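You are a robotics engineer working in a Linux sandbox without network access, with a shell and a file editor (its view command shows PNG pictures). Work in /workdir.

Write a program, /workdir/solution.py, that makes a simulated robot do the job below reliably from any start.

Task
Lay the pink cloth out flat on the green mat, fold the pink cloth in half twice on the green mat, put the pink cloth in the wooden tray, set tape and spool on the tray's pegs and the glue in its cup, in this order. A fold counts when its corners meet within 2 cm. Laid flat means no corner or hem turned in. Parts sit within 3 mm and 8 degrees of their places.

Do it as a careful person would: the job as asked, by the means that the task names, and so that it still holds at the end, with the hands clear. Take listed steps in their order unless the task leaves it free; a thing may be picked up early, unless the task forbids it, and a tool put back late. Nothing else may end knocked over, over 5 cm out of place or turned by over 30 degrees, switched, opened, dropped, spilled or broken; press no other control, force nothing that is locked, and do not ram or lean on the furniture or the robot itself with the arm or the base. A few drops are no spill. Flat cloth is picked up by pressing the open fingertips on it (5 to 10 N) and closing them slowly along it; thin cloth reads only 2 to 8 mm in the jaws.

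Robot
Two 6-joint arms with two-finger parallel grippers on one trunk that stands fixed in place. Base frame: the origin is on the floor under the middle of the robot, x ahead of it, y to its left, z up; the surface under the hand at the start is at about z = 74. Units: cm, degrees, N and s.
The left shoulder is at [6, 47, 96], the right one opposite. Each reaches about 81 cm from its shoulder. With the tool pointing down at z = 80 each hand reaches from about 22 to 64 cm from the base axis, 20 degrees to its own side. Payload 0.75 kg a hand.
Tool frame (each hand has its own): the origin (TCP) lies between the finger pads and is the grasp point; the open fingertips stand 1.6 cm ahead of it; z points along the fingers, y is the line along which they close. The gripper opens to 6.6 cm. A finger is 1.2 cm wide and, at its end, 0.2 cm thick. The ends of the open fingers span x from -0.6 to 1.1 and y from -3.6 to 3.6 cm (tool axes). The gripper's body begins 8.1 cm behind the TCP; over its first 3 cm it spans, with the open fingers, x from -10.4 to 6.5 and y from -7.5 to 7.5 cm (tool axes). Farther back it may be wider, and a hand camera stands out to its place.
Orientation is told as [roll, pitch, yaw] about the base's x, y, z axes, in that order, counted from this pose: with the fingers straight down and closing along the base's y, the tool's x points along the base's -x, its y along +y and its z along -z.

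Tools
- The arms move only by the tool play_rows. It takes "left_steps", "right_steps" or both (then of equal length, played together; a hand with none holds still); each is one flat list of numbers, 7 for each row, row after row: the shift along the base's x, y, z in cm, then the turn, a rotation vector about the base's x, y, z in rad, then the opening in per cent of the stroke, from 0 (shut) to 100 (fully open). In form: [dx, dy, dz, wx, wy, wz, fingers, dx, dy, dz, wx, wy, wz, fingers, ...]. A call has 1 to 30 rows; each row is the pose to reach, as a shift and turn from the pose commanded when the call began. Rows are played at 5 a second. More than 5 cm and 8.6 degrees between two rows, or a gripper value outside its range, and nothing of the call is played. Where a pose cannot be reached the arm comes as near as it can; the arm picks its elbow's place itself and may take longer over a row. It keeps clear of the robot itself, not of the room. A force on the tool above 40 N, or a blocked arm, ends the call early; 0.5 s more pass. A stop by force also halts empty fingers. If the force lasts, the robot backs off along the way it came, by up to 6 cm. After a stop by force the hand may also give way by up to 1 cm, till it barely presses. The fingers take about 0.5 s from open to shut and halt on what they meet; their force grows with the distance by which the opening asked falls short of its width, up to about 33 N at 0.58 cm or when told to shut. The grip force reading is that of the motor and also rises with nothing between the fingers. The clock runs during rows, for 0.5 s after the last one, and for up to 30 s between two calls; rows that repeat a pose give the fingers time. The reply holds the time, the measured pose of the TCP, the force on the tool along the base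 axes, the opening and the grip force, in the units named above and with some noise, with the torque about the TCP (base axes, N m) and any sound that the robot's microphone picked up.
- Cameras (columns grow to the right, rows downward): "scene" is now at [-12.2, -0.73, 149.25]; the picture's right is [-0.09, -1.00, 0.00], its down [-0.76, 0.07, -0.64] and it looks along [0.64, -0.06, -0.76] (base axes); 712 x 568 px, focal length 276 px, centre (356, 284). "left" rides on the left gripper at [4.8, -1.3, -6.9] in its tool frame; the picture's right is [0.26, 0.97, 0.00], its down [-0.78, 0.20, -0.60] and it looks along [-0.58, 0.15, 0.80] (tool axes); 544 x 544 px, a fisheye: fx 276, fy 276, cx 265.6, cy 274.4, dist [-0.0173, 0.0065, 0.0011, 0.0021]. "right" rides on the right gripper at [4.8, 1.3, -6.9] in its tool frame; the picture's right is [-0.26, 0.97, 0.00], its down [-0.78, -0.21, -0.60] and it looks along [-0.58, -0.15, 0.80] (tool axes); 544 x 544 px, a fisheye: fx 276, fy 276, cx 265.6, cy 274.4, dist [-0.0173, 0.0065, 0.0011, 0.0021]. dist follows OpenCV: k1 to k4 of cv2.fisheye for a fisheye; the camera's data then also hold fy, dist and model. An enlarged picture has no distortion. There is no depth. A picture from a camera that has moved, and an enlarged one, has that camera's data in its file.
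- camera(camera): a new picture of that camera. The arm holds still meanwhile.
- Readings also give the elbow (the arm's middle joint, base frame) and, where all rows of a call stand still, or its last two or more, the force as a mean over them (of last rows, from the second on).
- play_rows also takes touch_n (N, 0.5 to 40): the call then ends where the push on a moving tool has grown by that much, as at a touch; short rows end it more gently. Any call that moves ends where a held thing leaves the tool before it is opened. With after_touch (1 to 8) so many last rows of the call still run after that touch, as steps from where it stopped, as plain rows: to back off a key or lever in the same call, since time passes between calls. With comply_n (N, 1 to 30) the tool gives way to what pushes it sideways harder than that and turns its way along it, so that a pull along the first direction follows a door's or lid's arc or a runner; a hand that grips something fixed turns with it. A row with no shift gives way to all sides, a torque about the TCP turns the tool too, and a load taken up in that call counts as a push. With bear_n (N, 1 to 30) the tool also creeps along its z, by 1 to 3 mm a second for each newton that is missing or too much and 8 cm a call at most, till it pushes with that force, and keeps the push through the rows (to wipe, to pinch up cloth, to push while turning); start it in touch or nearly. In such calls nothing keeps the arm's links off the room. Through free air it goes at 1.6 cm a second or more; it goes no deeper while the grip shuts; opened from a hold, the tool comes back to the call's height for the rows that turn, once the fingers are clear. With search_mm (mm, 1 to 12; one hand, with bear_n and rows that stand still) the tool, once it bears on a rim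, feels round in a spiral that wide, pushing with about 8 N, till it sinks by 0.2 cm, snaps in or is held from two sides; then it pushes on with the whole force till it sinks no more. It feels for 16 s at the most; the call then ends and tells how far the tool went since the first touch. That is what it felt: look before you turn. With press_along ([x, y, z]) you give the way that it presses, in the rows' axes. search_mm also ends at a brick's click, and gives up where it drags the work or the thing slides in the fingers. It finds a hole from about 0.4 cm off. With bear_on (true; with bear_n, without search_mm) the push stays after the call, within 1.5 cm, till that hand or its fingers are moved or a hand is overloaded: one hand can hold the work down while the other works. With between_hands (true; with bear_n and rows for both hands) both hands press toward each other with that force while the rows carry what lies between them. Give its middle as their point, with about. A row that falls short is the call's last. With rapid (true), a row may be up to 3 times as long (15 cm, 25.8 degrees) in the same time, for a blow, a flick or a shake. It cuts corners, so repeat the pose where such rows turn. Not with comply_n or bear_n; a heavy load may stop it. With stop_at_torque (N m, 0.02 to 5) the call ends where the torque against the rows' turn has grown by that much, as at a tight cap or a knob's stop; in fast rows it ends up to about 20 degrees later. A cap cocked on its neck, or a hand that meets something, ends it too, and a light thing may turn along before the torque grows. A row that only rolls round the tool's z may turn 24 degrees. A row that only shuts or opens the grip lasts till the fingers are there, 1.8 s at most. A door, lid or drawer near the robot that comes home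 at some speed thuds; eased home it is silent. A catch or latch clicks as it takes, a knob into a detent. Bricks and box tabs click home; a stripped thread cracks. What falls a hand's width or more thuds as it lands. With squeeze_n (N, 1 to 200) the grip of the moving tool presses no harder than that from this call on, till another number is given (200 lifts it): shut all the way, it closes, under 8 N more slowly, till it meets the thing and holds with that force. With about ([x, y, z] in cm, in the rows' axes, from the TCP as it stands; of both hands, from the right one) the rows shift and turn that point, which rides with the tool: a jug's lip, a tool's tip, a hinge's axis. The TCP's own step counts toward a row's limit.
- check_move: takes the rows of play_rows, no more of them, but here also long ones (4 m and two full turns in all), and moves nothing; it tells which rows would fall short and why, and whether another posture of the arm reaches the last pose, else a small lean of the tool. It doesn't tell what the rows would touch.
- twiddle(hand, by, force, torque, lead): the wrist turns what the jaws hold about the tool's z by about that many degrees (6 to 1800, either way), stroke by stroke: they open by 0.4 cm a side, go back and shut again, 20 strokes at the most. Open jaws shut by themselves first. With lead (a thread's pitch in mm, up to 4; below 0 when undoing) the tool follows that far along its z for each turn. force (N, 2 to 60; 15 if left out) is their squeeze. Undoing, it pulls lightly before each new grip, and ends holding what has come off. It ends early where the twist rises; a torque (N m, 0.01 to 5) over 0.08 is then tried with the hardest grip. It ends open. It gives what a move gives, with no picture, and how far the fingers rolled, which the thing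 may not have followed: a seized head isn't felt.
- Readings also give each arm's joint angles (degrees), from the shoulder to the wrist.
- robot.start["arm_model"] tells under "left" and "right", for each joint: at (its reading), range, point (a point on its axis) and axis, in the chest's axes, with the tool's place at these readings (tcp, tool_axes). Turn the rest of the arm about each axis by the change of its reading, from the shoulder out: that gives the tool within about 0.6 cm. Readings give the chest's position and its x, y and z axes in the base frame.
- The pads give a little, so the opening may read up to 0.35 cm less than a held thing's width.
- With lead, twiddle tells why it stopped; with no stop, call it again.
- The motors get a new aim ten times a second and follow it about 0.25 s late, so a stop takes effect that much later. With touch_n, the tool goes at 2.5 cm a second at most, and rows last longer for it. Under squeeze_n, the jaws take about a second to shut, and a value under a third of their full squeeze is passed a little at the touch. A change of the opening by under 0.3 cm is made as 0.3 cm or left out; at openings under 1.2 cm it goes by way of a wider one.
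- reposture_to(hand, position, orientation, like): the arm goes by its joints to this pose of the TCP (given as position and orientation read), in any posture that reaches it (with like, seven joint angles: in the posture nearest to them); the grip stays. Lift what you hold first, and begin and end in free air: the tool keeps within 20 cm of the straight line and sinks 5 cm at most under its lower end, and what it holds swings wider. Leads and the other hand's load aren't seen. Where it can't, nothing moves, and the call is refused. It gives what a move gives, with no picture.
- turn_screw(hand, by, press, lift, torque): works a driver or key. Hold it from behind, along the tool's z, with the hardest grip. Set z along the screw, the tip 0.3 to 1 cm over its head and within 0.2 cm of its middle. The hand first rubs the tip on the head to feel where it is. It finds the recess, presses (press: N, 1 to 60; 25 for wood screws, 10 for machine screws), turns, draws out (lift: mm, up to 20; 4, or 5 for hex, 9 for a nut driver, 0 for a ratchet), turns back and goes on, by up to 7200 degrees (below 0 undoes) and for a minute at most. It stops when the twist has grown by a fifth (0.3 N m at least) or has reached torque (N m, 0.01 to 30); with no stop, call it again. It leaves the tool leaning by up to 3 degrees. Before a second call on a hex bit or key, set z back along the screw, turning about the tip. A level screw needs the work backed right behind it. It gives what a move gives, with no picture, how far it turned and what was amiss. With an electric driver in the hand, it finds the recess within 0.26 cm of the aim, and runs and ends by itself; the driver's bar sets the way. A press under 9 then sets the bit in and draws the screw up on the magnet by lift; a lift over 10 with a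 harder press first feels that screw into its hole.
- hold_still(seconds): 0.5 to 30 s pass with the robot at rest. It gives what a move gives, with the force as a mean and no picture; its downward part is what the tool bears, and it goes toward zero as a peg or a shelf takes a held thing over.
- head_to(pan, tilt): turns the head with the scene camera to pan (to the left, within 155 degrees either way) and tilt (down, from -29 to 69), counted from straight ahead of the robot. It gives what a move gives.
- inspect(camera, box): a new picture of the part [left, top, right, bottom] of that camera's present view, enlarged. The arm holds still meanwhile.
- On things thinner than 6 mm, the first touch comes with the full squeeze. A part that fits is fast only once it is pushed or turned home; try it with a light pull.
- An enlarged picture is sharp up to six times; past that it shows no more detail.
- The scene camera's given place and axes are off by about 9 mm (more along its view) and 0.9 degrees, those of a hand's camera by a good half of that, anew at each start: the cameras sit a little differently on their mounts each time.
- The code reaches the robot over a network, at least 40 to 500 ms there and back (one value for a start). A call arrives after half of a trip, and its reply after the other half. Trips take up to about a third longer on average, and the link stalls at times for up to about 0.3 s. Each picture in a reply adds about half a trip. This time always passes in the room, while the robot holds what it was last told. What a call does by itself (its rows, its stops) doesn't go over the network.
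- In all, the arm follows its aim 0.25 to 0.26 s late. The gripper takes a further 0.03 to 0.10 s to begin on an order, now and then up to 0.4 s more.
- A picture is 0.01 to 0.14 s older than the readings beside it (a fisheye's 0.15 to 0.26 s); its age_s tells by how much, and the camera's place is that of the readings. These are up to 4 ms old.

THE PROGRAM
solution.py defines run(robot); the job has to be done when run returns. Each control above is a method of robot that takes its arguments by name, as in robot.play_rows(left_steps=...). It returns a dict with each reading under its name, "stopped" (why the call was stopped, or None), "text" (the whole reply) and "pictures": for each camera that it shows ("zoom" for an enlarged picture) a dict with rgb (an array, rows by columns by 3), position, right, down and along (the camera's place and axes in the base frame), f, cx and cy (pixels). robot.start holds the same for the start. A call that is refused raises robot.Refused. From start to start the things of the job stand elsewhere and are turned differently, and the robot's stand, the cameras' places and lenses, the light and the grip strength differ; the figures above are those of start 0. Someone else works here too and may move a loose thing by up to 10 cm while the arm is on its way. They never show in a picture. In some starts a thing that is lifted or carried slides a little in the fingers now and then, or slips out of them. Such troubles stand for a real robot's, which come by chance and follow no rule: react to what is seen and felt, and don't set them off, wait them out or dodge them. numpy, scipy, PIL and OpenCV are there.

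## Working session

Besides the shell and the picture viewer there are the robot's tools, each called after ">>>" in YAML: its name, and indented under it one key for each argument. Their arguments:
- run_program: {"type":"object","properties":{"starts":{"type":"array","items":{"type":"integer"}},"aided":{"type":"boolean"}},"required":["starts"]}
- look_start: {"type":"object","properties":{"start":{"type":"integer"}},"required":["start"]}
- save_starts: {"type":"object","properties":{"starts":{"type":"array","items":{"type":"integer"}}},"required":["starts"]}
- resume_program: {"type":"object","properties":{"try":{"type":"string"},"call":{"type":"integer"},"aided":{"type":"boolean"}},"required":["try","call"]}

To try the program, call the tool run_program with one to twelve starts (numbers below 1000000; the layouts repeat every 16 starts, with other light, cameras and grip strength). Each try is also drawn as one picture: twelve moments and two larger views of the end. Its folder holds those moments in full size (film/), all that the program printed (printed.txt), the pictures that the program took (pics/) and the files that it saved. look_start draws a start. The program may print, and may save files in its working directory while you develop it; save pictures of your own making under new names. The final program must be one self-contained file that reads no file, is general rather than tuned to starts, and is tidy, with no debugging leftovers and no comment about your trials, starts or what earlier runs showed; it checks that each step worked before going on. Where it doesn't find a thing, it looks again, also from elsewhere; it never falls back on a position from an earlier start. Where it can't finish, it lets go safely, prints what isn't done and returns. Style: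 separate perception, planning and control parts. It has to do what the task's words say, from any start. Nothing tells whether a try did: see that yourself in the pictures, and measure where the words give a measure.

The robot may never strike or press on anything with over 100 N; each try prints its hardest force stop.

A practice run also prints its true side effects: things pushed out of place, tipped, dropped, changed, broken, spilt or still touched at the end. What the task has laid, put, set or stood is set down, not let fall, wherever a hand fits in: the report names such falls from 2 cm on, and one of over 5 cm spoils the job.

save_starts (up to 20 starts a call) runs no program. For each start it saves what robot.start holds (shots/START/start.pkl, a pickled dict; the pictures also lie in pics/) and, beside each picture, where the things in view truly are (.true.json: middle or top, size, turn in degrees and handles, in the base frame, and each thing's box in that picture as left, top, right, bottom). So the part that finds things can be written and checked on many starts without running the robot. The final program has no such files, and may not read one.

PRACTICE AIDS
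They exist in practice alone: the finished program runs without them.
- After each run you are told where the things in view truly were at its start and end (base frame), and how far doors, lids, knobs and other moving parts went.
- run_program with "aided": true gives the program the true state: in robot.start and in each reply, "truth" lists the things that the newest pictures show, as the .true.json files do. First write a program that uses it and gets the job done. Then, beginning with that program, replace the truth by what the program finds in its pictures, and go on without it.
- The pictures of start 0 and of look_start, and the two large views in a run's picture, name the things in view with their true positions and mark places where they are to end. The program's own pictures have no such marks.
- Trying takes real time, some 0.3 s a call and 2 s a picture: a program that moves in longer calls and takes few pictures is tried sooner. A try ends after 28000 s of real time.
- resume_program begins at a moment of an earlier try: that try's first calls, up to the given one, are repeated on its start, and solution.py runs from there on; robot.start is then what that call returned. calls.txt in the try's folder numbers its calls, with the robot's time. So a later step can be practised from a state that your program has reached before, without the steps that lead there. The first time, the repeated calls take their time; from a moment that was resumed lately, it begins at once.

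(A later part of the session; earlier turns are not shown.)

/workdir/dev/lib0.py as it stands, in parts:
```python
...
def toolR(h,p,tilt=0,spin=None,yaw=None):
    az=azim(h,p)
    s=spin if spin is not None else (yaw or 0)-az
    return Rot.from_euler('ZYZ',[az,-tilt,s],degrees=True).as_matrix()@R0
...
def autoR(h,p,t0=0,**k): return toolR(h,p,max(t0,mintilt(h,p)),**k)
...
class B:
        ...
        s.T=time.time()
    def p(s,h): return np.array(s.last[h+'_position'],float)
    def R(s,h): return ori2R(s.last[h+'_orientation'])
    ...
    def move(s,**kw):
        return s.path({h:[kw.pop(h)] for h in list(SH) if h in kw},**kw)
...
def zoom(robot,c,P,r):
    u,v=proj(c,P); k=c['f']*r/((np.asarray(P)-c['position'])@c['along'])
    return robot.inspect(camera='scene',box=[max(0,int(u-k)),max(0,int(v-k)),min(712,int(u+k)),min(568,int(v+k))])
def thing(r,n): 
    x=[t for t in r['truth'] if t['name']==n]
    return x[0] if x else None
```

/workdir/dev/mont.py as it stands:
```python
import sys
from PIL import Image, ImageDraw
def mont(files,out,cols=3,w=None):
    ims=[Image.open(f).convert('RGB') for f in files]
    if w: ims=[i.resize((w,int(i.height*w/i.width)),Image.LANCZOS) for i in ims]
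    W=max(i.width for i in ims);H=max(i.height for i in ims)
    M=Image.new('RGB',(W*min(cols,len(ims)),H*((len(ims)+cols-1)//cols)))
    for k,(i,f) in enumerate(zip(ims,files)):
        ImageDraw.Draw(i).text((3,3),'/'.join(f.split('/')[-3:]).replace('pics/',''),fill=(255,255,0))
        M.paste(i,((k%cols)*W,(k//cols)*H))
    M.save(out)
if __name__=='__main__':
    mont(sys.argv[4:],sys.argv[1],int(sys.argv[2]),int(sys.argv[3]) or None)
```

>>> run_program:
  starts: [0,1,2,4]
  aided: true

```text
start 0: the program ran to its end; ended at 51 s after 19 calls; force stops 0; side effects: none; picture: runs/003_start0/film.png
truly, at the start (base frame, cm): pink cloth middle [48.3, 33.6, 76.1], its own corners [[37.5, 38.9, 75.9], [41.9, 29.7, 75.0], [42.6, 21.3, 76.7], [56.2, 37.4, 74.1]], 23% lying open; green mat top [49.0, -10.0, 74.2], turned -90.0 degrees; wooden tray top [56.0, -47.0, 74.5], turned -90.0 degrees; narrow green tape roll middle [29.1, -37.7, 74.8], turned 178.0 degrees; copper wire spool middle [29.8, -47.5, 76.0], turned -67.0 degrees; small white glue bottle middle [42.5, -64.5, 78.7], turned -23.0 degrees; wooden tray middle [51.5, -47.0, 75.7], turned -90.0 degrees
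truly, at the end (base frame, cm): pink cloth middle [39.9, 11.9, 75.9], its own corners [[34.7, 16.5, 74.1], [29.4, 14.3, 74.1], [38.1, -3.2, 74.3], [49.8, -1.1, 75.0]], 22% lying open; green mat top [49.0, -10.0, 74.2], turned -90.0 degrees; wooden tray top [56.0, -47.0, 74.5], turned -90.0 degrees; narrow green tape roll middle [29.1, -37.7, 74.8], turned 178.0 degrees; copper wire spool middle [29.8, -47.5, 76.0], turned -67.0 degrees; wooden tray middle [51.5, -47.0, 75.7], turned -90.0 degrees
03], [-0.2, 0.8, 0.0], [0.5, 0.7, -0.4], 6.61)
{'name': 'pink cloth', 'centre': [41.5, -9.0, 98.5], 'corners': [[40.3, -17.8, 95.3], [50.0, -13.4, 92.8], [38.9, 1.1, 93.7], [33.2, -2.3, 98.5]], 'top_z': 109.2, 'own_corners': [[38.9, 1.1, 93.7], [33.6, -7.2, 94.2], [41.3, -16.1, 88.8], [46.2, -6.7, 84.5]], 'lies_open': 0.15}
laid t 14.1 rt 46 None ('l', [40.21, 16.18, 79.03], [0.1, -1.0, -42.6], [1.8, -1.1, 3.5], 0.23) ('r', [43.43, -40.24, 106.02], [-0.2, 0.8, 0.0], [1.0, 0.0, -0.1], 6.61)
{'name': 'pink cloth', 'centre': [39.9, 11.9, 75.9], 'corners': [[39.3, -3.2, 74.3], [49.8, -1.1, 75.0], [37.5, 21.6, 79.0], [31.0, 20.8, 74.9]], 'top_z': 80.9, 'own_corners': [[34.7, 16.5, 74.1], [29.4, 14.3, 74.1], [39.3, -3.2, 74.3], [49.8, -1.1, 75.0]], 'lies_open': 0.22}
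corner 2 [39.3 -3.2 74.3] 33.53111105067045
above t 22.8 rt 65 None ('l', [36.16, 27.85, 97.53], [0.2, 0.5, -32.2], [5.3, -3.8, -0.2], 6.61) ('r', [39.25, -0.85, 76.96], [0.3, -0.2, 87.7], [2.4, 1.8, 3.1], 3.61)
pinched t 31.4 rt 90 None ('l', [36.09, 27.91, 97.55], [0.2, 0.5, -32.2], [4.0, -2.1, -0.7], 6.61) ('r', [39.65, -0.72, 75.77], [-0.1, -0.6, 87.7], [-5.6, -8.3, 8.4], 0.11)
hang2 t 36.2 rt 101 None ('l', [36.06, 27.94, 97.57], [0.2, 0.5, -32.2], [2.8, -3.2, -0.6], 6.61) ('r', [40.32, -8.97, 119.17], [-0.1, -30.8, 47.8], [0.8, 0.5, -4.4], 0.0)
{'name': 'pink cloth', 'centre': [39.9, 11.9, 75.9], 'corners': [[38.1, -3.2, 74.3], [49.8, -1.1, 75.0], [37.6, 21.6, 79.0], [31.0, 20.8, 74.9]], 'top_z': 80.9, 'own_corners': [[34.7, 16.5, 74.1], [29.4, 14.3, 74.1], [38.1, -3.2, 74.3], [49.8, -1.1, 75.0]], 'lies_open': 0.22}
{'name': 'pink cloth', 'centre': [39.9, 11.9, 75.9], 'corners': [[38.1, -3.2, 74.3], [49.8, -1.1, 75.0], [37.6, 21.6, 79.0], [31.0, 20.8, 74.9]], 'top_z': 80.9, 'own_corners': [[34.7, 16.5, 74.1], [29.4, 14.3, 74.1], [38.1, -3.2, 74.3], [49.8, -1.1, 75.0]], 'lies_open': 0.22}
laid2 t 50.3 rt 114 None ('l', [36.02, 27.98, 97.63], [0.2, 0.5, -32.2], [1.7, -0.6, -1.1], 6.61) ('r', [31.58, -28.18, 79.29], [-2.2, -30.1, 36.5], [1.2, 0.3, 1.7], 0.0)
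{'name': 'pink cloth', 'centre': [39.9, 11.9, 75.9], 'corners': [[38.1, -3.2, 74.3], [49.8, -1.1, 75.0], [37.6, 21.6, 79.0], [31.0, 20.8, 74.9]], 'top_z': 80.9, 'own_corners': [[34.7, 16.5, 74.1], [29.4, 14.3, 74.1], [38.1, -3.2, 74.3], [49.8, -1.1, 75.0]], 'lies_open': 0.22}
end t 50.3 rt 115 None ('l', [36.02, 27.98, 97.63], [0.2, 0.5, -32.2], [1.7, -0.6, -1.1], 6.61) ('r', [31.58, -28.18, 79.29], [-2.2, -30.1, 36.5], [1.2, 0.3, 1.7], 0.0)

start 1: the program ran to its end; ended at 46 s after 19 calls; force stops 0; side effects: kit cloth is still touched; picture: runs/003_start1/film.png
truly, at the start (base frame, cm): pink cloth middle [45.9, 35.7, 76.7], its own corners [[35.0, 41.4, 74.1], [40.2, 32.4, 77.1], [40.0, 25.0, 74.1], [53.9, 41.6, 74.1]], 23% lying open; green mat top [44.0, -5.0, 74.2], turned -90.0 degrees; wooden tray top [51.0, -42.0, 74.5], turned -90.0 degrees; narrow green tape roll middle [24.0, -33.5, 74.8], turned -177.0 degrees; copper wire spool middle [24.8, -43.6, 76.0], turned -179.0 degrees; small white glue bottle middle [25.1, -55.1, 78.7], turned 149.0 degrees; wooden tray middle [46.5, -42.0, 75.7], turned -90.0 degrees
truly, at the end (base frame, cm): pink cloth middle [41.4, -11.2, 75.6], its own corners [[46.5, 7.2, 74.3], [47.4, -1.9, 74.3], [30.4, -30.0, 78.1], [42.6, -8.5, 74.3]], 43% lying open; green mat top [44.0, -5.0, 74.2], turned -90.0 degrees; wooden tray top [51.0, -42.0, 74.5], turned -90.0 degrees; narrow green tape roll middle [24.0, -33.5, 74.8], turned -177.0 degrees; copper wire spool middle [24.8, -43.6, 76.0], turned -179.0 degrees; small white glue bottle middle [25.1, -55.1, 78.7], turned 149.0 degrees; wooden tray middle [46.5, -42.0, 75.7], turned -90.0 degrees
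0.6, 0.2], [0.5, -0.5, -0.3], 6.59)
{'name': 'pink cloth', 'centre': [40.9, -9.9, 100.0], 'corners': [[43.1, -19.8, 96.9], [49.1, -8.9, 94.0], [34.8, -3.1, 94.1], [32.7, -7.8, 92.8]], 'top_z': 109.0, 'own_corners': [[39.6, -2.0, 91.9], [36.8, -11.8, 89.3], [39.6, -11.7, 90.2], [45.3, -7.0, 91.9]], 'lies_open': 0.15}
laid t 17.4 rt 64 None ('l', [39.95, 16.01, 79.06], [0.1, -1.4, -42.4], [0.1, 0.1, 2.8], 0.29) ('r', [38.67, -25.49, 105.26], [-0.8, 0.6, 0.2], [0.3, -1.4, -0.2], 6.59)
{'name': 'pink cloth', 'centre': [39.3, 11.6, 76.0], 'corners': [[34.8, 0.3, 75.0], [50.0, 7.2, 75.7], [38.3, 21.1, 76.3], [30.0, 9.3, 75.2]], 'top_z': 80.6, 'own_corners': [[34.1, 10.7, 74.3], [31.7, 2.6, 74.3], [34.8, 0.3, 75.0], [44.8, 5.7, 74.3]], 'lies_open': 0.22}
corner 2 [34.8  0.3 75. ] 9.208515267476457
above t 24.6 rt 74 None ('l', [36.25, 27.73, 97.54], [0.0, 0.6, -32.4], [5.1, -3.6, -0.3], 6.57) ('r', [35.62, 2.4, 76.94], [0.6, -2.2, 68.1], [0.6, 2.1, 2.6], 3.63)
pinched t 28.6 rt 87 None ('l', [36.21, 27.76, 97.55], [-0.1, 0.6, -32.4], [5.2, -2.3, -0.9], 6.57) ('r', [36.45, 2.16, 75.5], [-0.5, -1.8, 67.8], [1.8, -1.4, 13.1], 0.18)
hang2 t 32.9 rt 104 None ('l', [36.18, 27.78, 97.57], [-0.1, 0.6, -32.4], [4.3, -2.7, -1.4], 6.57) ('r', [39.73, -8.63, 119.09], [-0.6, -31.3, 48.7], [0.2, -0.6, -4.3], 0.17)
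{'name': 'pink cloth', 'centre': [40.8, -6.4, 101.2], 'corners': [[45.1, -12.9, 95.1], [48.8, -8.4, 93.5], [41.8, 0.7, 86.2], [32.6, -1.4, 90.4]], 'top_z': 121.6, 'own_corners': [[40.8, -5.7, 78.7], [39.2, -10.7, 90.3], [38.2, -10.0, 118.2], [41.9, -9.5, 95.5]], 'lies_open': 0.11}
{'name': 'pink cloth', 'centre': [37.6, -8.5, 103.1], 'corners': [[31.7, -16.0, 91.7], [43.5, -9.7, 97.6], [43.0, -1.2, 94.6], [30.5, -5.1, 87.2]], 'top_z': 124.0, 'own_corners': [[36.7, -7.2, 80.3], [40.7, -9.4, 91.6], [40.8, -12.2, 122.2], [40.0, -7.7, 98.7]], 'lies_open': 0.11}
laid2 t 45.6 rt 143 None ('l', [36.1, 27.82, 97.63], [-0.1, 0.6, -32.4], [2.0, -1.9, -0.5], 6.57) ('r', [31.89, -28.17, 79.02], [-1.1, -30.2, 36.8], [0.1, 1.7, 4.5], 0.15)
{'name': 'pink cloth', 'centre': [41.4, -11.2, 75.6], 'corners': [[30.4, -30.0, 78.1], [55.3, -9.3, 75.7], [46.2, 7.2, 74.3], [30.4, -30.0, 78.1]], 'top_z': 80.8, 'own_corners': [[46.5, 7.2, 74.3], [47.4, -1.9, 74.3], [30.4, -30.0, 78.1], [42.6, -8.5, 74.3]], 'lies_open': 0.43}
end t 45.6 rt 144 None ('l', [36.1, 27.82, 97.63], [-0.1, 0.6, -32.4], [2.0, -1.9, -0.5], 6.57) ('r', [31.89, -28.17, 79.02], [-1.1, -30.2, 36.8], [0.1, 1.7, 4.5], 0.15)

start 2: the program ran to its end; ended at 49 s after 19 calls; force stops 0; side effects: none; picture: runs/003_start2/film.png
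truly, at the start (base frame, cm): pink cloth middle [48.4, 31.3, 76.6], its own corners [[42.0, 41.1, 74.6], [41.3, 31.9, 75.2], [39.2, 21.7, 75.8], [56.8, 34.5, 74.1]], 26% lying open; green mat top [49.0, -10.0, 74.2], turned -90.0 degrees; wooden tray top [56.0, -47.0, 74.5], turned -90.0 degrees; narrow green tape roll middle [30.1, -37.9, 74.8], turned 178.0 degrees; copper wire spool middle [27.9, -45.9, 76.0], turned -173.0 degrees; small white glue bottle middle [29.2, -61.4, 78.7], turned -124.0 degrees; wooden tray middle [51.5, -47.0, 75.7], turned -90.0 degrees
truly, at the end (base frame, cm): pink cloth middle [38.4, 11.1, 75.7], its own corners [[40.7, 9.6, 74.3], [30.6, 6.0, 74.3], [41.5, -2.5, 74.4], [47.5, 0.3, 74.7]], 24% lying open; green mat top [49.0, -10.0, 74.2], turned -90.0 degrees; wooden tray top [56.0, -47.0, 74.5], turned -90.0 degrees; narrow green tape roll middle [30.1, -37.9, 74.8], turned 178.0 degrees; copper wire spool middle [27.9, -45.9, 76.0], turned -173.0 degrees; small white glue bottle middle [29.2, -61.4, 78.7], turned -124.0 degrees; wooden tray middle [51.5, -47.0, 75.7], turned -90.0 degrees
.49, 101.86], [-0.4, 0.8, 0.2], [-0.4, -0.3, -0.2], 6.59)
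{'name': 'pink cloth', 'centre': [40.0, -8.8, 99.0], 'corners': [[37.5, -16.6, 94.1], [49.7, -11.3, 101.6], [36.7, 1.5, 94.1], [33.7, -1.7, 94.1]], 'top_z': 108.6, 'own_corners': [[38.8, -3.4, 87.8], [37.5, -7.7, 90.2], [42.3, -11.1, 88.1], [42.9, -14.9, 90.7]], 'lies_open': 0.11}
laid t 17.8 rt 93 None ('l', [39.99, 15.66, 78.77], [0.1, -1.3, -42.6], [1.6, -0.1, 2.5], 0.34) ('r', [33.72, -29.49, 101.86], [-0.5, 0.8, 0.2], [-0.5, -0.2, -0.2], 6.59)
{'name': 'pink cloth', 'centre': [38.3, 11.0, 75.7], 'corners': [[40.2, -2.9, 74.7], [48.6, 9.0, 75.2], [36.2, 20.1, 76.7], [28.1, 10.5, 74.9]], 'top_z': 80.3, 'own_corners': [[40.7, 9.6, 74.3], [30.6, 5.9, 74.3], [40.2, -2.9, 74.7], [48.0, 0.5, 74.7]], 'lies_open': 0.25}
corner 2 [40.2 -2.9 74.7] 43.800684613726105
above t 25.9 rt 110 None ('l', [36.32, 27.86, 97.94], [0.2, 0.7, -32.2], [3.1, -1.7, -1.9], 6.59) ('r', [40.04, -0.44, 76.71], [0.4, -1.1, 97.6], [1.6, 2.2, 3.0], 3.54)
pinched t 30.2 rt 122 None ('l', [36.3, 27.89, 97.95], [0.2, 0.7, -32.2], [2.9, -2.0, 0.4], 6.59) ('r', [39.72, -0.07, 75.76], [-1.1, -1.2, 98.2], [-2.0, -1.9, 9.5], 0.0)
hang2 t 34.8 rt 130 None ('l', [36.28, 27.91, 97.96], [0.2, 0.7, -32.2], [2.2, -2.6, -0.3], 6.59) ('r', [40.64, -9.77, 118.8], [-0.1, -30.6, 47.8], [2.5, 2.5, 0.9], 0.0)
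{'name': 'pink cloth', 'centre': [38.4, 11.1, 75.7], 'corners': [[41.5, -2.5, 74.4], [48.1, 3.7, 74.3], [36.1, 20.2, 76.6], [28.1, 10.6, 74.8]], 'top_z': 80.3, 'own_corners': [[40.7, 9.6, 74.3], [30.6, 6.0, 74.3], [41.5, -2.5, 74.4], [47.5, 0.3, 74.7]], 'lies_open': 0.24}
{'name': 'pink cloth', 'centre': [38.4, 11.1, 75.7], 'corners': [[41.5, -2.5, 74.4], [48.1, 3.7, 74.3], [36.1, 20.2, 76.6], [28.1, 10.6, 74.8]], 'top_z': 80.3, 'own_corners': [[40.7, 9.6, 74.3], [30.6, 6.0, 74.3], [41.5, -2.5, 74.4], [47.5, 0.3, 74.7]], 'lies_open': 0.24}
laid2 t 48.7 rt 145 None ('l', [36.27, 27.93, 98.03], [0.2, 0.7, -32.2], [1.4, -0.3, -0.7], 6.59) ('r', [32.03, -27.95, 78.76], [-0.7, -29.1, 36.1], [0.0, -0.4, 0.7], 0.0)
{'name': 'pink cloth', 'centre': [38.4, 11.1, 75.7], 'corners': [[41.5, -2.5, 74.4], [48.1, 3.7, 74.3], [36.1, 20.2, 76.6], [28.1, 10.6, 74.8]], 'top_z': 80.3, 'own_corners': [[40.7, 9.6, 74.3], [30.6, 6.0, 74.3], [41.5, -2.5, 74.4], [47.5, 0.3, 74.7]], 'lies_open': 0.24}
end t 48.7 rt 146 None ('l', [36.27, 27.93, 98.03], [0.2, 0.7, -32.2], [1.4, -0.3, -0.7], 6.59) ('r', [32.03, -27.95, 78.76], [-0.7, -29.1, 36.1], [0.0, -0.4, 0.7], 0.0)

start 4: the program ran to its end; ended at 45 s after 19 calls; force stops 1, the hardest at 40 N; side effects: none; picture: runs/003_start4/film.png
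truly, at the start (base frame, cm): pink cloth middle [44.1, 36.0, 76.5], its own corners [[38.2, 45.6, 74.2], [38.7, 35.5, 74.1], [34.3, 26.9, 74.1], [50.5, 38.9, 74.0]], 27% lying open; green mat top [44.0, -5.0, 74.2], turned -90.0 degrees; wooden tray top [51.0, -42.0, 74.5], turned -90.0 degrees; narrow green tape roll middle [25.0, -32.5, 74.8], turned -180.0 degrees; copper wire spool middle [23.3, -39.9, 76.0], turned 179.0 degrees; small white glue bottle middle [24.5, -50.5, 78.7], turned 43.0 degrees; wooden tray middle [46.5, -42.0, 75.7], turned -90.0 degrees
truly, at the end (base frame, cm): pink cloth middle [39.3, 12.0, 76.0], its own corners [[40.8, 8.0, 74.3], [31.9, 18.2, 75.3], [38.0, -0.8, 76.2], [47.6, -1.8, 74.8]], 22% lying open; green mat top [44.0, -5.0, 74.2], turned -90.0 degrees; wooden tray top [51.0, -42.0, 74.5], turned -90.0 degrees; narrow green tape roll middle [25.0, -32.5, 74.8], turned -180.0 degrees; copper wire spool middle [23.3, -39.9, 76.0], turned 179.0 degrees; small white glue bottle middle [24.5, -50.5, 78.7], turned 43.0 degrees; wooden tray middle [46.5, -42.0, 75.7], turned -90.0 degrees
0], 'corners': [[37.8, -0.8, 76.3], [50.4, 1.8, 74.9], [36.6, 22.1, 77.7], [31.9, 18.2, 75.3]], 'top_z': 81.4, 'own_corners': [[40.8, 8.0, 74.3], [31.9, 18.2, 75.3], [37.8, -0.8, 76.3], [47.0, -2.0, 75.0]], 'lies_open': 0.22}
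corner 3 [47. -2. 75.] 68.9513181757849
above t 25.2 rt 74 None ('l', [36.22, 27.99, 97.34], [0.2, 0.8, -32.1], [4.6, -3.3, -0.6], 6.59) ('r', [45.62, 0.01, 76.83], [-11.2, -5.0, 119.3], [2.1, 1.8, 2.6], 3.6)
   TEXT ['stops so far: 1, the hardest at 40 N', 'stopped in row 6 (right hand): the force on the tool passed its limit at 40 N (the readings are from after the stop); the commanded pose is now the measured one']
pinched t 28.1 rt 82 stopped in row 6 (right hand): the force on the tool passed its limit at 40 N (the readings are from after the stop); the commanded pose is now the measured one ('l', [36.21, 28.02, 97.35], [0.2, 0.8, -32.1], [0.0, 0.0, 0.5], 6.59) ('r', [45.73, 0.16, 76.05], [-11.9, -4.7, 118.9], [-3.3, -4.0, -0.1], 2.2)
   TEXT ['stops so far: 1, the hardest at 40 N']
hang2 t 32.4 rt 90 None ('l', [36.21, 28.01, 97.35], [0.2, 0.7, -32.1], [0.2, 0.0, 0.5], 6.59) ('r', [40.96, -9.1, 120.7], [-1.7, -31.5, 47.9], [1.6, 1.5, -1.6], 0.0)
{'name': 'pink cloth', 'centre': [39.3, 12.0, 76.0], 'corners': [[38.0, -0.8, 76.2], [50.7, 2.3, 74.9], [36.6, 22.1, 77.6], [31.9, 18.2, 75.3]], 'top_z': 81.4, 'own_corners': [[40.8, 8.0, 74.3], [31.9, 18.2, 75.3], [38.0, -0.8, 76.2], [47.6, -1.8, 74.8]], 'lies_open': 0.22}
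   TEXT ['stops so far: 1, the hardest at 40 N']
{'name': 'pink cloth', 'centre': [39.3, 12.0, 76.0], 'corners': [[38.0, -0.8, 76.2], [50.7, 2.3, 74.9], [36.6, 22.1, 77.6], [31.9, 18.2, 75.3]], 'top_z': 81.4, 'own_corners': [[40.8, 8.0, 74.3], [31.9, 18.2, 75.3], [38.0, -0.8, 76.2], [47.6, -1.8, 74.8]], 'lies_open': 0.22}
   TEXT ['stops so far: 1, the hardest at 40 N']
   TEXT ['stops so far: 1, the hardest at 40 N']
laid2 t 45.0 rt 103 None ('l', [36.22, 28.01, 97.37], [0.3, 0.7, -32.1], [0.1, -0.2, 0.2], 6.59) ('r', [31.8, -28.44, 79.47], [-1.8, -30.0, 36.4], [1.9, 0.6, 3.1], 0.0)
{'name': 'pink cloth', 'centre': [39.3, 12.0, 76.0], 'corners': [[38.0, -0.8, 76.2], [50.7, 2.3, 74.9], [36.6, 22.1, 77.6], [31.9, 18.2, 75.3]], 'top_z': 81.4, 'own_corners': [[40.8, 8.0, 74.3], [31.9, 18.2, 75.3], [38.0, -0.8, 76.2], [47.6, -1.8, 74.8]], 'lies_open': 0.22}
end t 45.0 rt 104 None ('l', [36.22, 28.01, 97.37], [0.3, 0.7, -32.1], [0.1, -0.2, 0.2], 6.59) ('r', [31.8, -28.44, 79.47], [-1.8, -30.0, 36.4], [1.9, 0.6, 3.1], 0.0)
```

```bash
cd /workdir; ls runs
```

```text
002_start0
003_start0
003_start1
003_start2
003_start4
```

```bash
cd /workdir/runs; ls 003_start1/pics | grep png; python3 /workdir/dev/mont.py /tmp/m.png 4 500 $(ls 003_start1/pics/*.png | grep -v 000_) $(ls 003_start0/pics/*.png | grep -v 000_ | sed -n 2,3p) $(ls 003_start2/pics/*.png | grep -v 000_ | sed -n 2,3p) $(ls 003_start4/pics/*.png | grep -v 000_ | sed -n 2,3p); cat 003_start0/calls.txt | tr '\n' ';'
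```

```text
000_left.png
000_right.png
000_scene.png
005_zoom.png
011_zoom.png
016_right.png
018_zoom.png
021_zoom.png
025_zoom.png
1 3.1 s play_rows;2 4.9 s play_rows;3 9.9 s play_rows;4 10.2 s inspect;5 14.1 s play_rows;6 15.6 s play_rows;7 17.7 s play_rows;8 18.0 s inspect;9 22.8 s play_rows;10 23.8 s play_rows;11 31.4 s play_rows;12 31.7 s camera;13 36.2 s play_rows;14 36.5 s inspect;15 40.7 s play_rows;16 41.0 s inspect;17 48.4 s play_rows;18 50.3 s play_rows;19 50.6 s inspect;
```

View /tmp/m.png

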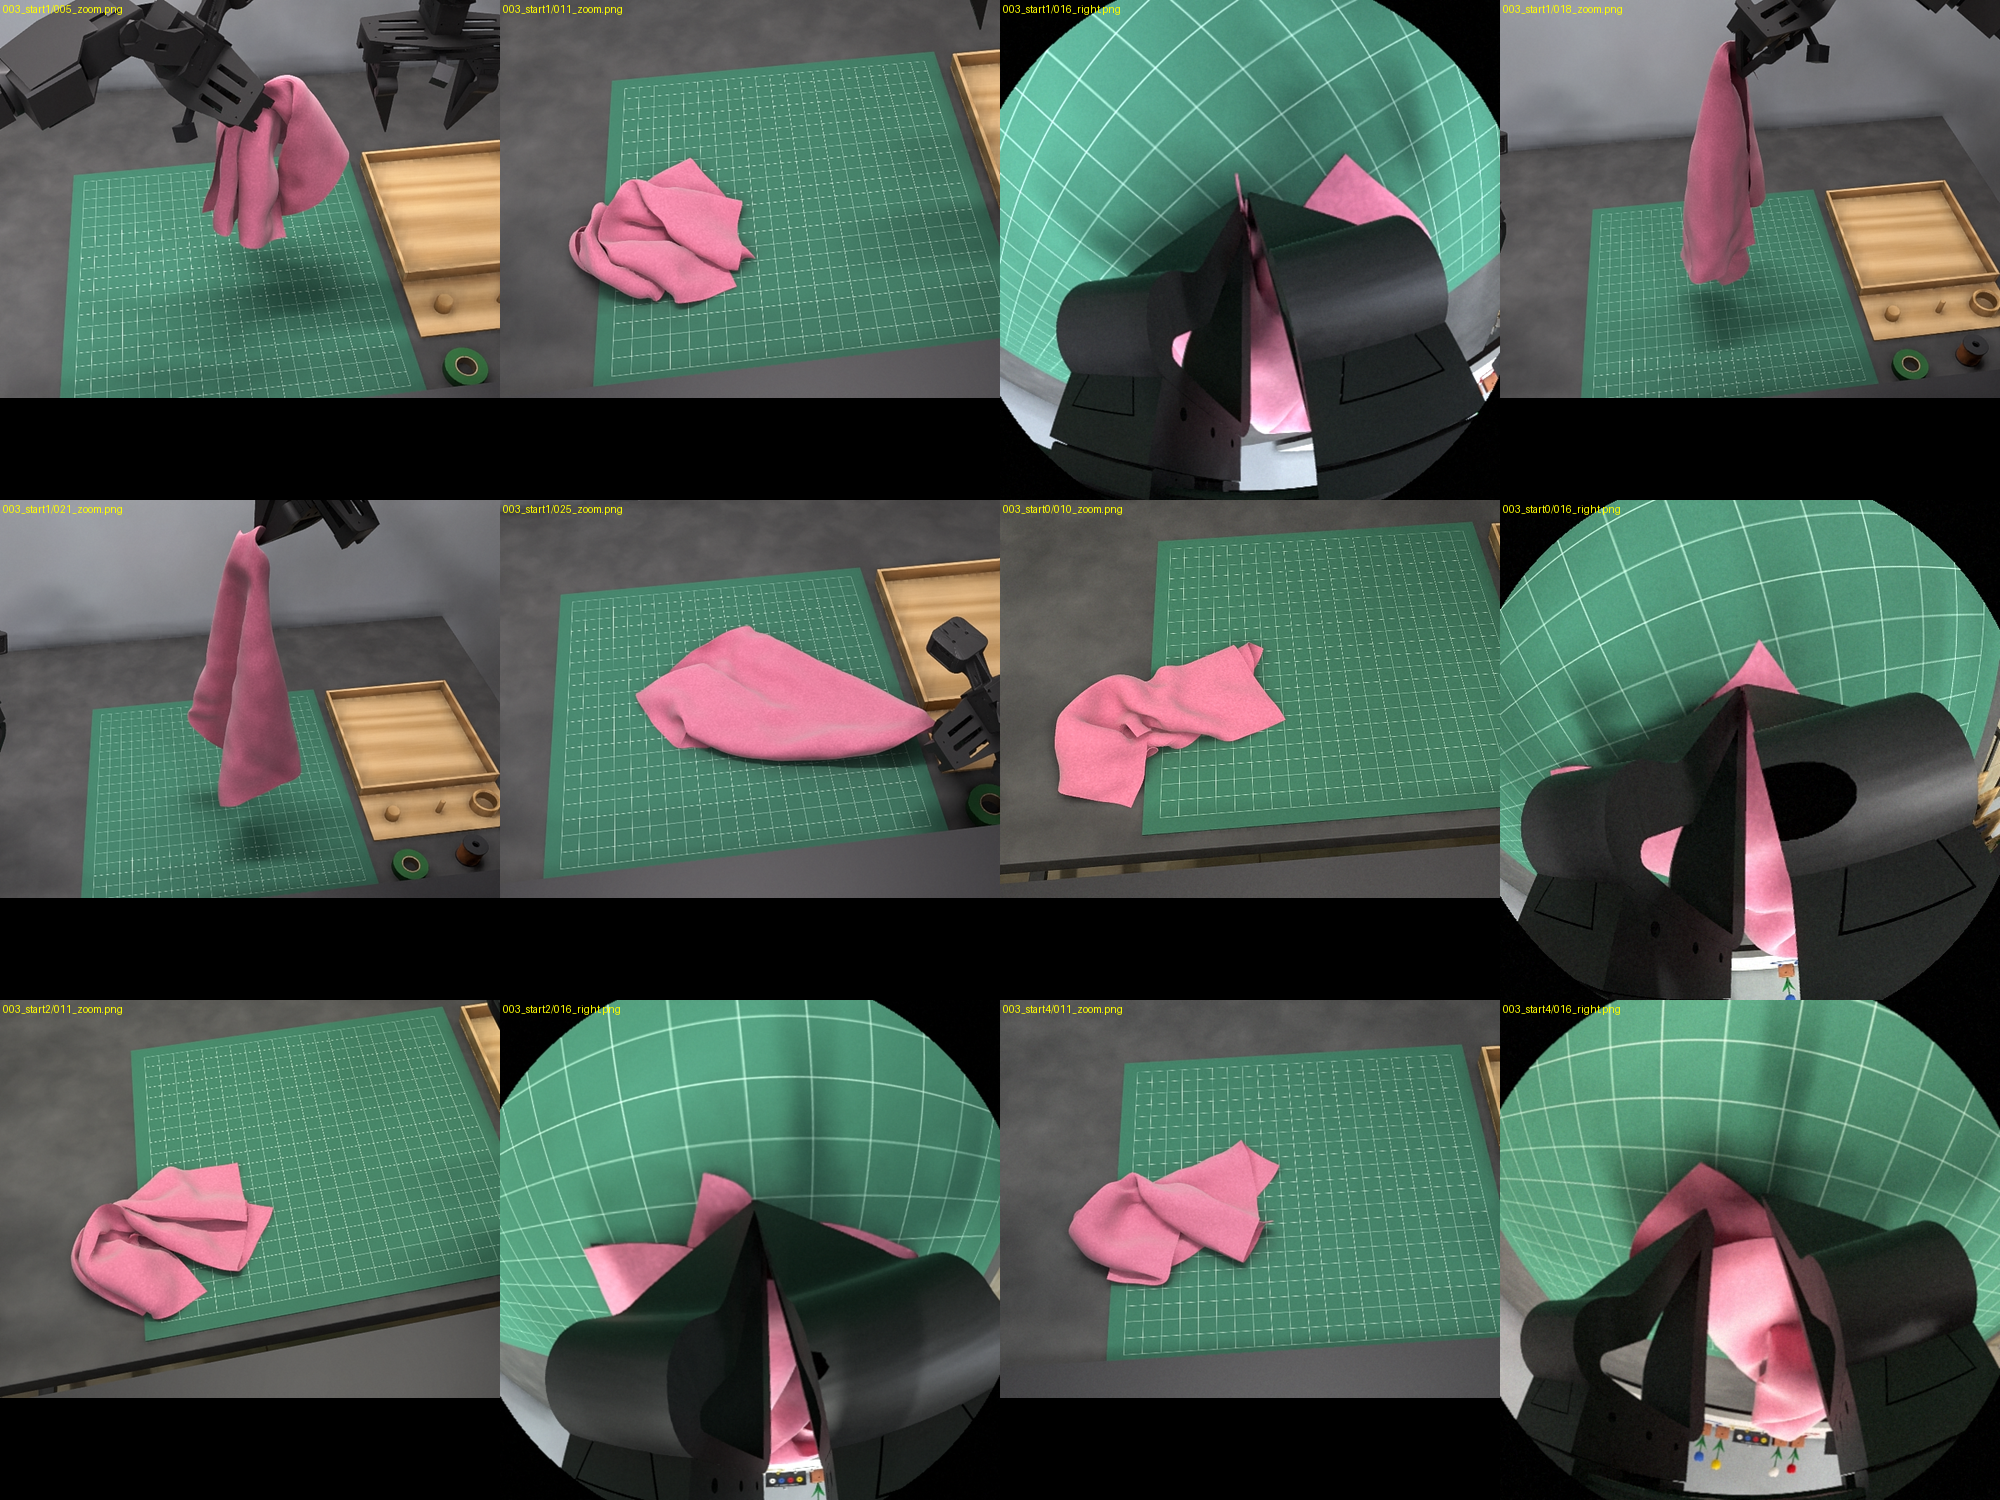

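```bash
cd /workdir && cat > dev/cam.py <<'EOF'
import numpy as np, cv2, json, math, pickle
from scipy.spatial.transform import Rotation as Rot
from scipy.optimize import least_squares
class Cam:
    def __init__(s,d):
        s.rgb=d.get('rgb'); s.p=np.array(d['position'],float)
        M=np.array([d['right'],d['down'],d['along']],float).T
        U,_,V=np.linalg.svd(M); s.R=U@V
        s.f=float(d['f']); s.c=np.array([d['cx'],d['cy']],float); s.k=np.array(d['dist'],float) if d.get('model')=='fisheye' else None
    def moved(s,x):
        import copy
        c=copy.copy(s); c.p=s.p+x[:3]; c.R=Rot.from_rotvec(x[3:6]).as_matrix()@s.R; return c
    def local(s,uv):
        m=(np.asarray(uv,float)+0.5-s.c)/s.f
        if s.k is None:
            d=np.concatenate([m,np.ones(m.shape[:-1]+(1,))],-1); return d/np.linalg.norm(d,axis=-1,keepdims=True)
        td=np.maximum(np.linalg.norm(m,axis=-1,keepdims=True),1e-9); t=td.copy()
        for _ in range(6): t=td/np.polyval([*s.k[::-1],1],t*t)
        return np.concatenate([m/td*np.sin(t),np.cos(t)],-1)
    def rays(s,uv): return s.local(uv)@s.R.T
    def plane(s,uv,z):
        d=s.rays(uv); return s.p+d*((z-s.p[2])/np.minimum(d[...,2:],-1e-3))
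    def px(s,P):
        q=(np.asarray(P,float)-s.p)@s.R
        if s.k is None: return q[...,:2]/np.maximum(q[...,2:],1e-3)*s.f+s.c-0.5
        r=np.maximum(np.linalg.norm(q[...,:2],axis=-1,keepdims=True),1e-9); t=np.arctan2(r,q[...,2:])
        return q[...,:2]/r*t*np.polyval([*s.k[::-1],1],t*t)*s.f+s.c-0.5
    def ortho(s,x0,x1,y0,y1,z,res,img=None):
        X,Y=np.meshgrid(np.arange(x1,x0,-res),np.arange(y1,y0,-res),indexing='ij')
        uv=s.px(np.stack([X,Y,np.full_like(X,z)],-1)).astype(np.float32)
        return cv2.remap(s.rgb if img is None else img,uv[...,0],uv[...,1],cv2.INTER_LINEAR)
def load(path):
    path=path.replace('.png','').replace('.json','')
    d=json.load(open(path+'.json')); d['rgb']=cv2.imread(path+'.png')[...,::-1].copy(); return d
def save(n,im): cv2.imwrite(n,np.ascontiguousarray(im[...,::-1]) if im.ndim==3 else im)
EOF
cat > dev/a1.py <<'EOF'
import sys; sys.path.insert(0,'/workdir/dev')
from cam import *
from lib0 import ori2R
def green(rgb):
    h=cv2.cvtColor(cv2.GaussianBlur(rgb,(0,0),0.8),cv2.COLOR_RGB2HSV)
    return ((h[...,0]>62)&(h[...,0]<92)&(h[...,1]>70)&(h[...,2]>35)).astype(np.uint8)
def fit(c,mat):
    g=cv2.morphologyEx(green(c.rgb),cv2.MORPH_CLOSE,np.ones((5,5),np.uint8))
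    cs,_=cv2.findContours(g,cv2.RETR_EXTERNAL,cv2.CHAIN_APPROX_NONE); b=max(cs,key=cv2.contourArea)[:,0].astype(float)
    gi=np.zeros_like(g); cv2.drawContours(gi,[b.astype(int)],-1,1,-1); gi=cv2.erode(gi&g,np.ones((7,7),np.uint8))
    def eb(x):
        q=c.moved(x).plane(b,74.2)[:,:2]-mat[:2]; return np.abs(q).max(1)-23
    x=np.zeros(6)
    pr=np.array([1,1,1,15,15,15.])*3
    for sc in (2,1,.4,.15): x=least_squares(lambda x:np.r_[eb(x),x*pr*sc*.3],x,loss='cauchy',f_scale=sc).x
    r=c.rgb[...,0].astype(np.float32); th=cv2.GaussianBlur(r,(0,0),0.7)-cv2.GaussianBlur(r,(0,0),2.5)
    v,u=np.nonzero((th>np.percentile(th[gi>0],88))&(gi>0)); L=np.c_[u,v].astype(float)[::3]
    def el(x):
        q=c.moved(x).plane(L,74.2)[:,:2]-mat[:2]+21; d=(q+1)%2-1; return np.where(np.abs(d[:,0])<np.abs(d[:,1]),d[:,0],d[:,1])
    for sc in (.3,.1): x=least_squares(lambda x:np.r_[eb(x)*.5,el(x)],x,loss='cauchy',f_scale=sc).x
    return x,np.median(np.abs(el(x)))
np.set_printoptions(precision=2,suppress=True,linewidth=200)
ims=[]
for s in range(16):
    d=pickle.load(open(f'/workdir/shots/{s}/start.pkl','rb')); mat=np.array([t for t in json.load(open(f'/workdir/shots/{s}/pics/000_scene.true.json'))['things'] if t['name']=='green mat'][0]['top'])
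    out=[]
    for n in ('scene','left','right'):
        c=Cam(d['pictures'][n]); x,e=fit(c,mat); c2=c.moved(x)
        o=f'{n[0]} {x[:3]} {np.degrees(x[3:])} {e:.2f}'
        if n!='scene':
            p=np.array(d[n+'_position']); tp=c2.p+c2.R@c.R.T@(p-c.p); o+=f' tcp {tp-p}'
        out.append(o)
        if s<2: ims.append(c2.ortho(mat[0]-26,mat[0]+26,mat[1]-26,mat[1]+26,74.2,0.1))
    print(s,' | '.join(out))
save('/tmp/m.png',np.vstack([np.hstack(ims[:3]),np.hstack(ims[3:])]))
EOF
python3 dev/a1.py
```

```text
0 s [ 0.7  -0.29 -1.  ] [ 0.52 -0.03  0.33] 0.09 | l [ 0.55 -0.51 -0.47] [ 0.42 -0.18  1.87] 0.04 tcp [ 0.52 -0.31 -0.45] | r [ 0.87 -0.22  0.03] [1.6  1.21 1.76] 0.06 tcp [ 0.75  0.12 -0.09]
1 s [-3.68  0.22 -1.94] [ 0.44 -2.69 -0.63] 0.16 | l [-0.38  0.06  1.12] [-0.21  0.3   1.21] 0.06 tcp [-0.45  0.14  1.09] | r [ 0.09 -0.24  0.56] [ 3.79  1.2  -1.61] 0.06 tcp [-0.09  0.1   0.39]
2 s [-0.16  0.29  0.17] [-0.3   0.12 -0.47] 0.09 | l [1.02 0.29 0.37] [ 0.08  0.6  -0.64] 0.06 tcp [0.96 0.25 0.32] | r [ 0.47 -0.72 -0.88] [-2.79 -0.81  1.11] 0.05 tcp [ 0.6  -0.96 -0.74]
3 s [-0.17  0.43 -0.31] [-0.23  0.15 -0.94] 0.13 | l [-0.8  -0.46 -0.67] [ 1.   -4.77 -0.93] 0.05 tcp [-0.21 -0.43 -0.23] | r [38.76 -3.02 -6.12] [ 5.08 44.61 -6.17] 0.26 tcp [32.35 -2.48 -7.5 ]
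4 s [-3.6  -0.25 -3.03] [ 1.16 -2.34  0.5 ] 0.17 | l [ 31.68   8.98 -14.71] [-14.79  49.37   3.96] 0.27 tcp [ 24.62   6.96 -15.9 ] | r [28.14 -3.35 -4.06] [ 5.48 28.89 -2.17] 0.28 tcp [24.14 -2.7  -5.53]
5 s [-3.49 -1.08 -3.59] [ 0.93 -2.19 -0.07] 0.16 | l [-2.77  3.04 -1.71] [-0.94 -5.21  0.28] 0.10 tcp [-2.16  2.95 -1.28] | r [34.62 -2.67 -9.36] [ 6.19 43.58  6.06] 0.29 tcp [ 28.52  -1.6  -10.82]
6 s [-0.77 -0.25  0.43] [ 1.08 -0.22 -0.93] 0.08 | l [ 0.21 -0.24  0.86] [-1.37  2.55  0.09] 0.05 tcp [-0.1  -0.4   0.63] | r [-0.36 -0.49 -0.12] [ 2.06  1.71 -1.61] 0.06 tcp [-0.61 -0.37 -0.31]
7 s [ 0.15 -1.23 -0.12] [-0.16 -0.22 -0.64] 0.06 | l [ 0.31 -0.38 -0.62] [ 2.65 -2.08 -0.38] 0.05 tcp [ 0.57 -0.09 -0.37] | r [12.87 -5.72  1.42] [ 6.56 14.45  1.66] 0.23 tcp [10.98 -4.74  0.36]
8 s [ 0.13 -0.44  0.03] [-0.41  0.58  0.47] 0.09 | l [-0.5  -0.66 -0.37] [ 1.09 -1.62 -0.56] 0.05 tcp [-0.29 -0.58 -0.21] | r [-0.72  0.9  -0.13] [ 2.2  -1.93 -6.53] 0.06 tcp [-0.64  0.62 -0.02]
9 s [-2.98 -0.29 -0.54] [ 0.56 -1.64  0.06] 0.15 | l [ 0.83 -0.3  -0.78] [ 1.93 -2.08  2.23] 0.06 tcp [ 1.02  0.12 -0.55] | r [38.36 -2.23 -7.57] [ 4.23 41.76 -0.75] 0.24 tcp [32.49 -1.66 -8.94]
10 s [ 0.82 -1.17 -0.51] [0.15 0.61 0.02] 0.07 | l [ 0.19  0.64 -0.91] [-0.3   0.64  0.36] 0.05 tcp [ 0.1   0.64 -0.97] | r [ 43.62  -2.74 -12.13] [ 4.85 48.13  1.67] 0.25 tcp [ 36.88  -2.02 -13.31]
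11 s [-4.72  0.2   0.18] [ 0.11 -1.45  0.34] 0.15 | l [ 0.19 -0.01  0.49] [-2.07  0.69 -2.17] 0.05 tcp [ 0.15 -0.44  0.39] | r [ 8.5  -5.27  5.1 ] [ 3.64 15.07  0.74] 0.26 tcp [ 6.52 -4.74  4.06]
12 s [-0.82 -0.14  2.01] [-0.5  -0.28  0.33] 0.09 | l [0.67 0.62 0.04] [ 2.2  -1.19  1.44] 0.06 tcp [0.78 1.   0.2 ] | r [-1.43  0.57 -0.71] [ 2.23 -0.41 -2.03] 0.05 tcp [-1.43  0.68 -0.72]
13 s [-4.27 -0.16 -1.55] [ 0.46 -3.18 -0.03] 0.14 | l [-0.43 -0.09 -0.24] [ 0.54 -1.29  0.35] 0.05 tcp [-0.28  0.   -0.12] | r [15.66 -3.49  4.71] [ 3.08 19.62  6.58] 0.28 tcp [13.13 -2.67  3.44]
14 s [ 0.    0.07 -0.66] [-0.06  0.4   0.21] 0.08 | l [-0.32 -0.65 -0.08] [ 0.73 -2.44 -1.01] 0.04 tcp [-0.   -0.65  0.15] | r [ 0.42 -0.4  -0.62] [-1.05  1.3   2.66] 0.07 tcp [ 0.32 -0.31 -0.71]
15 s [-3.41 -0.68 -1.16] [ 0.7  -2.08 -0.61] 0.16 | l [-0.28 -1.25 -0.33] [ 0.6  -3.72  0.99] 0.05 tcp [ 0.14 -1.09  0.  ] | r [-0.59 -0.11  0.78] [-3.59  0.46  0.85] 0.05 tcp [-0.63 -0.47  0.84]
```

View /tmp/m.png

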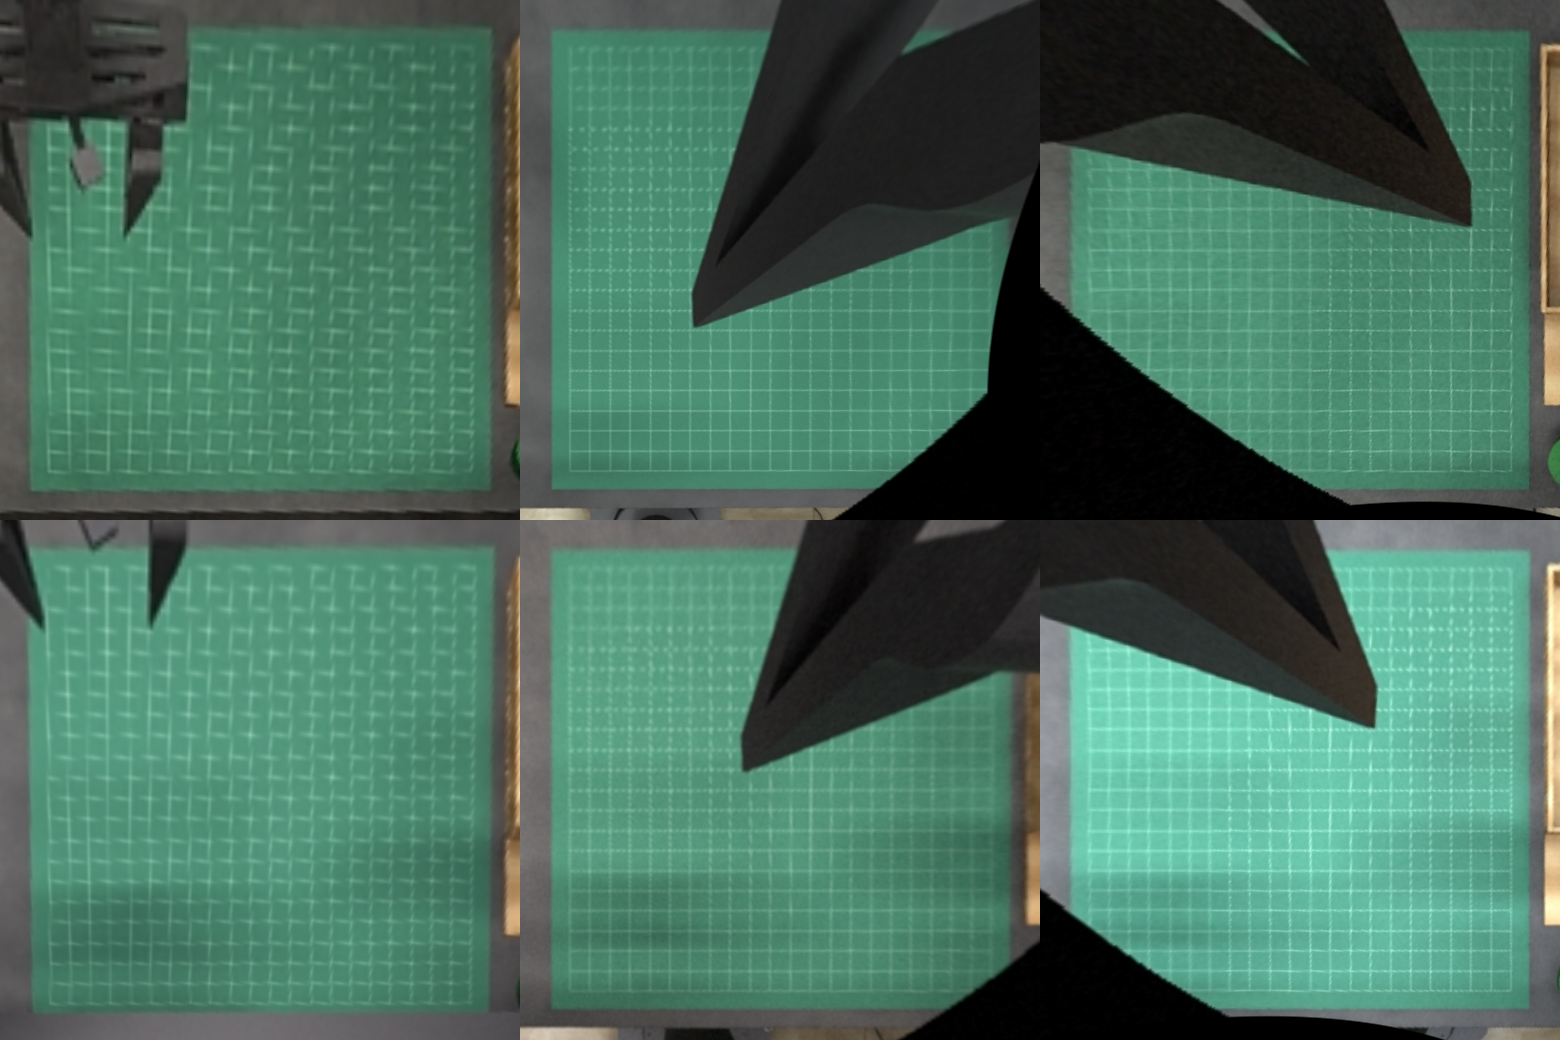

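```bash
cd /workdir && cat > dev/e3.py <<'EOF'
def run(robot):
    b=B(robot); log=[]
    c=robot.start['pictures']['scene']
    m=np.array(thing(robot.start,'green mat')['top'])
    def keep(h):
        r=robot.camera(camera=h); log.append((h,{k:v for k,v in b.last.items() if k not in('pictures','text','truth','arm_model')},r['pictures'][h]))
    b.move(left=([35,30,108],toolR('left',[35,30,108],0,spin=0),100),right=([35,-42,108],toolR('right',[35,-42,108],0,spin=0),100),step=4)
    r=zoom(robot,c,m,27); z=r['pictures']['zoom']
    L=[(32,8,88,0,0),(32,8,80,0,0),(32,8,80,0,-50),(32,8,80,0,60),(32,-3,80,0,0),(45,8,80,0,0),(45,8,80,25,0),(55,8,80,0,0),(45,-3,80,0,0),(45,-3,90,0,0),(32,8,88,0,0)]
    Rr=[(32,-20,88,0,0),(32,-20,80,0,0),(32,-20,80,0,50),(32,-20,80,0,-40),(32,0,80,0,0),(45,-20,80,0,0),(45,-20,80,25,0),(55,-20,80,0,0),(45,-3,80,0,0),(45,-3,90,0,0),(32,-20,88,0,0)]
    for h,P in (('left',L),('right',Rr)):
        for x,y,zz,t,sp in P:
            p=np.array([x,y,zz],float)
            b.move(**{h:(p,autoR(h,p,t0=t,spin=sp),100)},step=4,hold=1); keep(h)
        p=np.array([32,6 if h=='left' else -20,77.5]); b.move(**{h:(p,autoR(h,p,spin=0),100)}); keep(h)
        for f in (4,8,14):
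            b.last=robot.play_rows(**{h+'_steps':[0,0,0,0,0,0,100]*8},bear_n=f,bear_on=True); keep(h)
        b.move(**{h:(p+[0,0,2],None,100)}); keep(h)
        p=np.array([35,30 if h=='left' else -42,108.]); b.move(**{h:(p,autoR(h,p,spin=0),100)},step=4)
    pickle.dump((m,z,log,robot.start['arm_model']),open('cal.pkl','wb'))
EOF
cat dev/lib0.py dev/e3.py > solution.py
```

```text
(no output)
```

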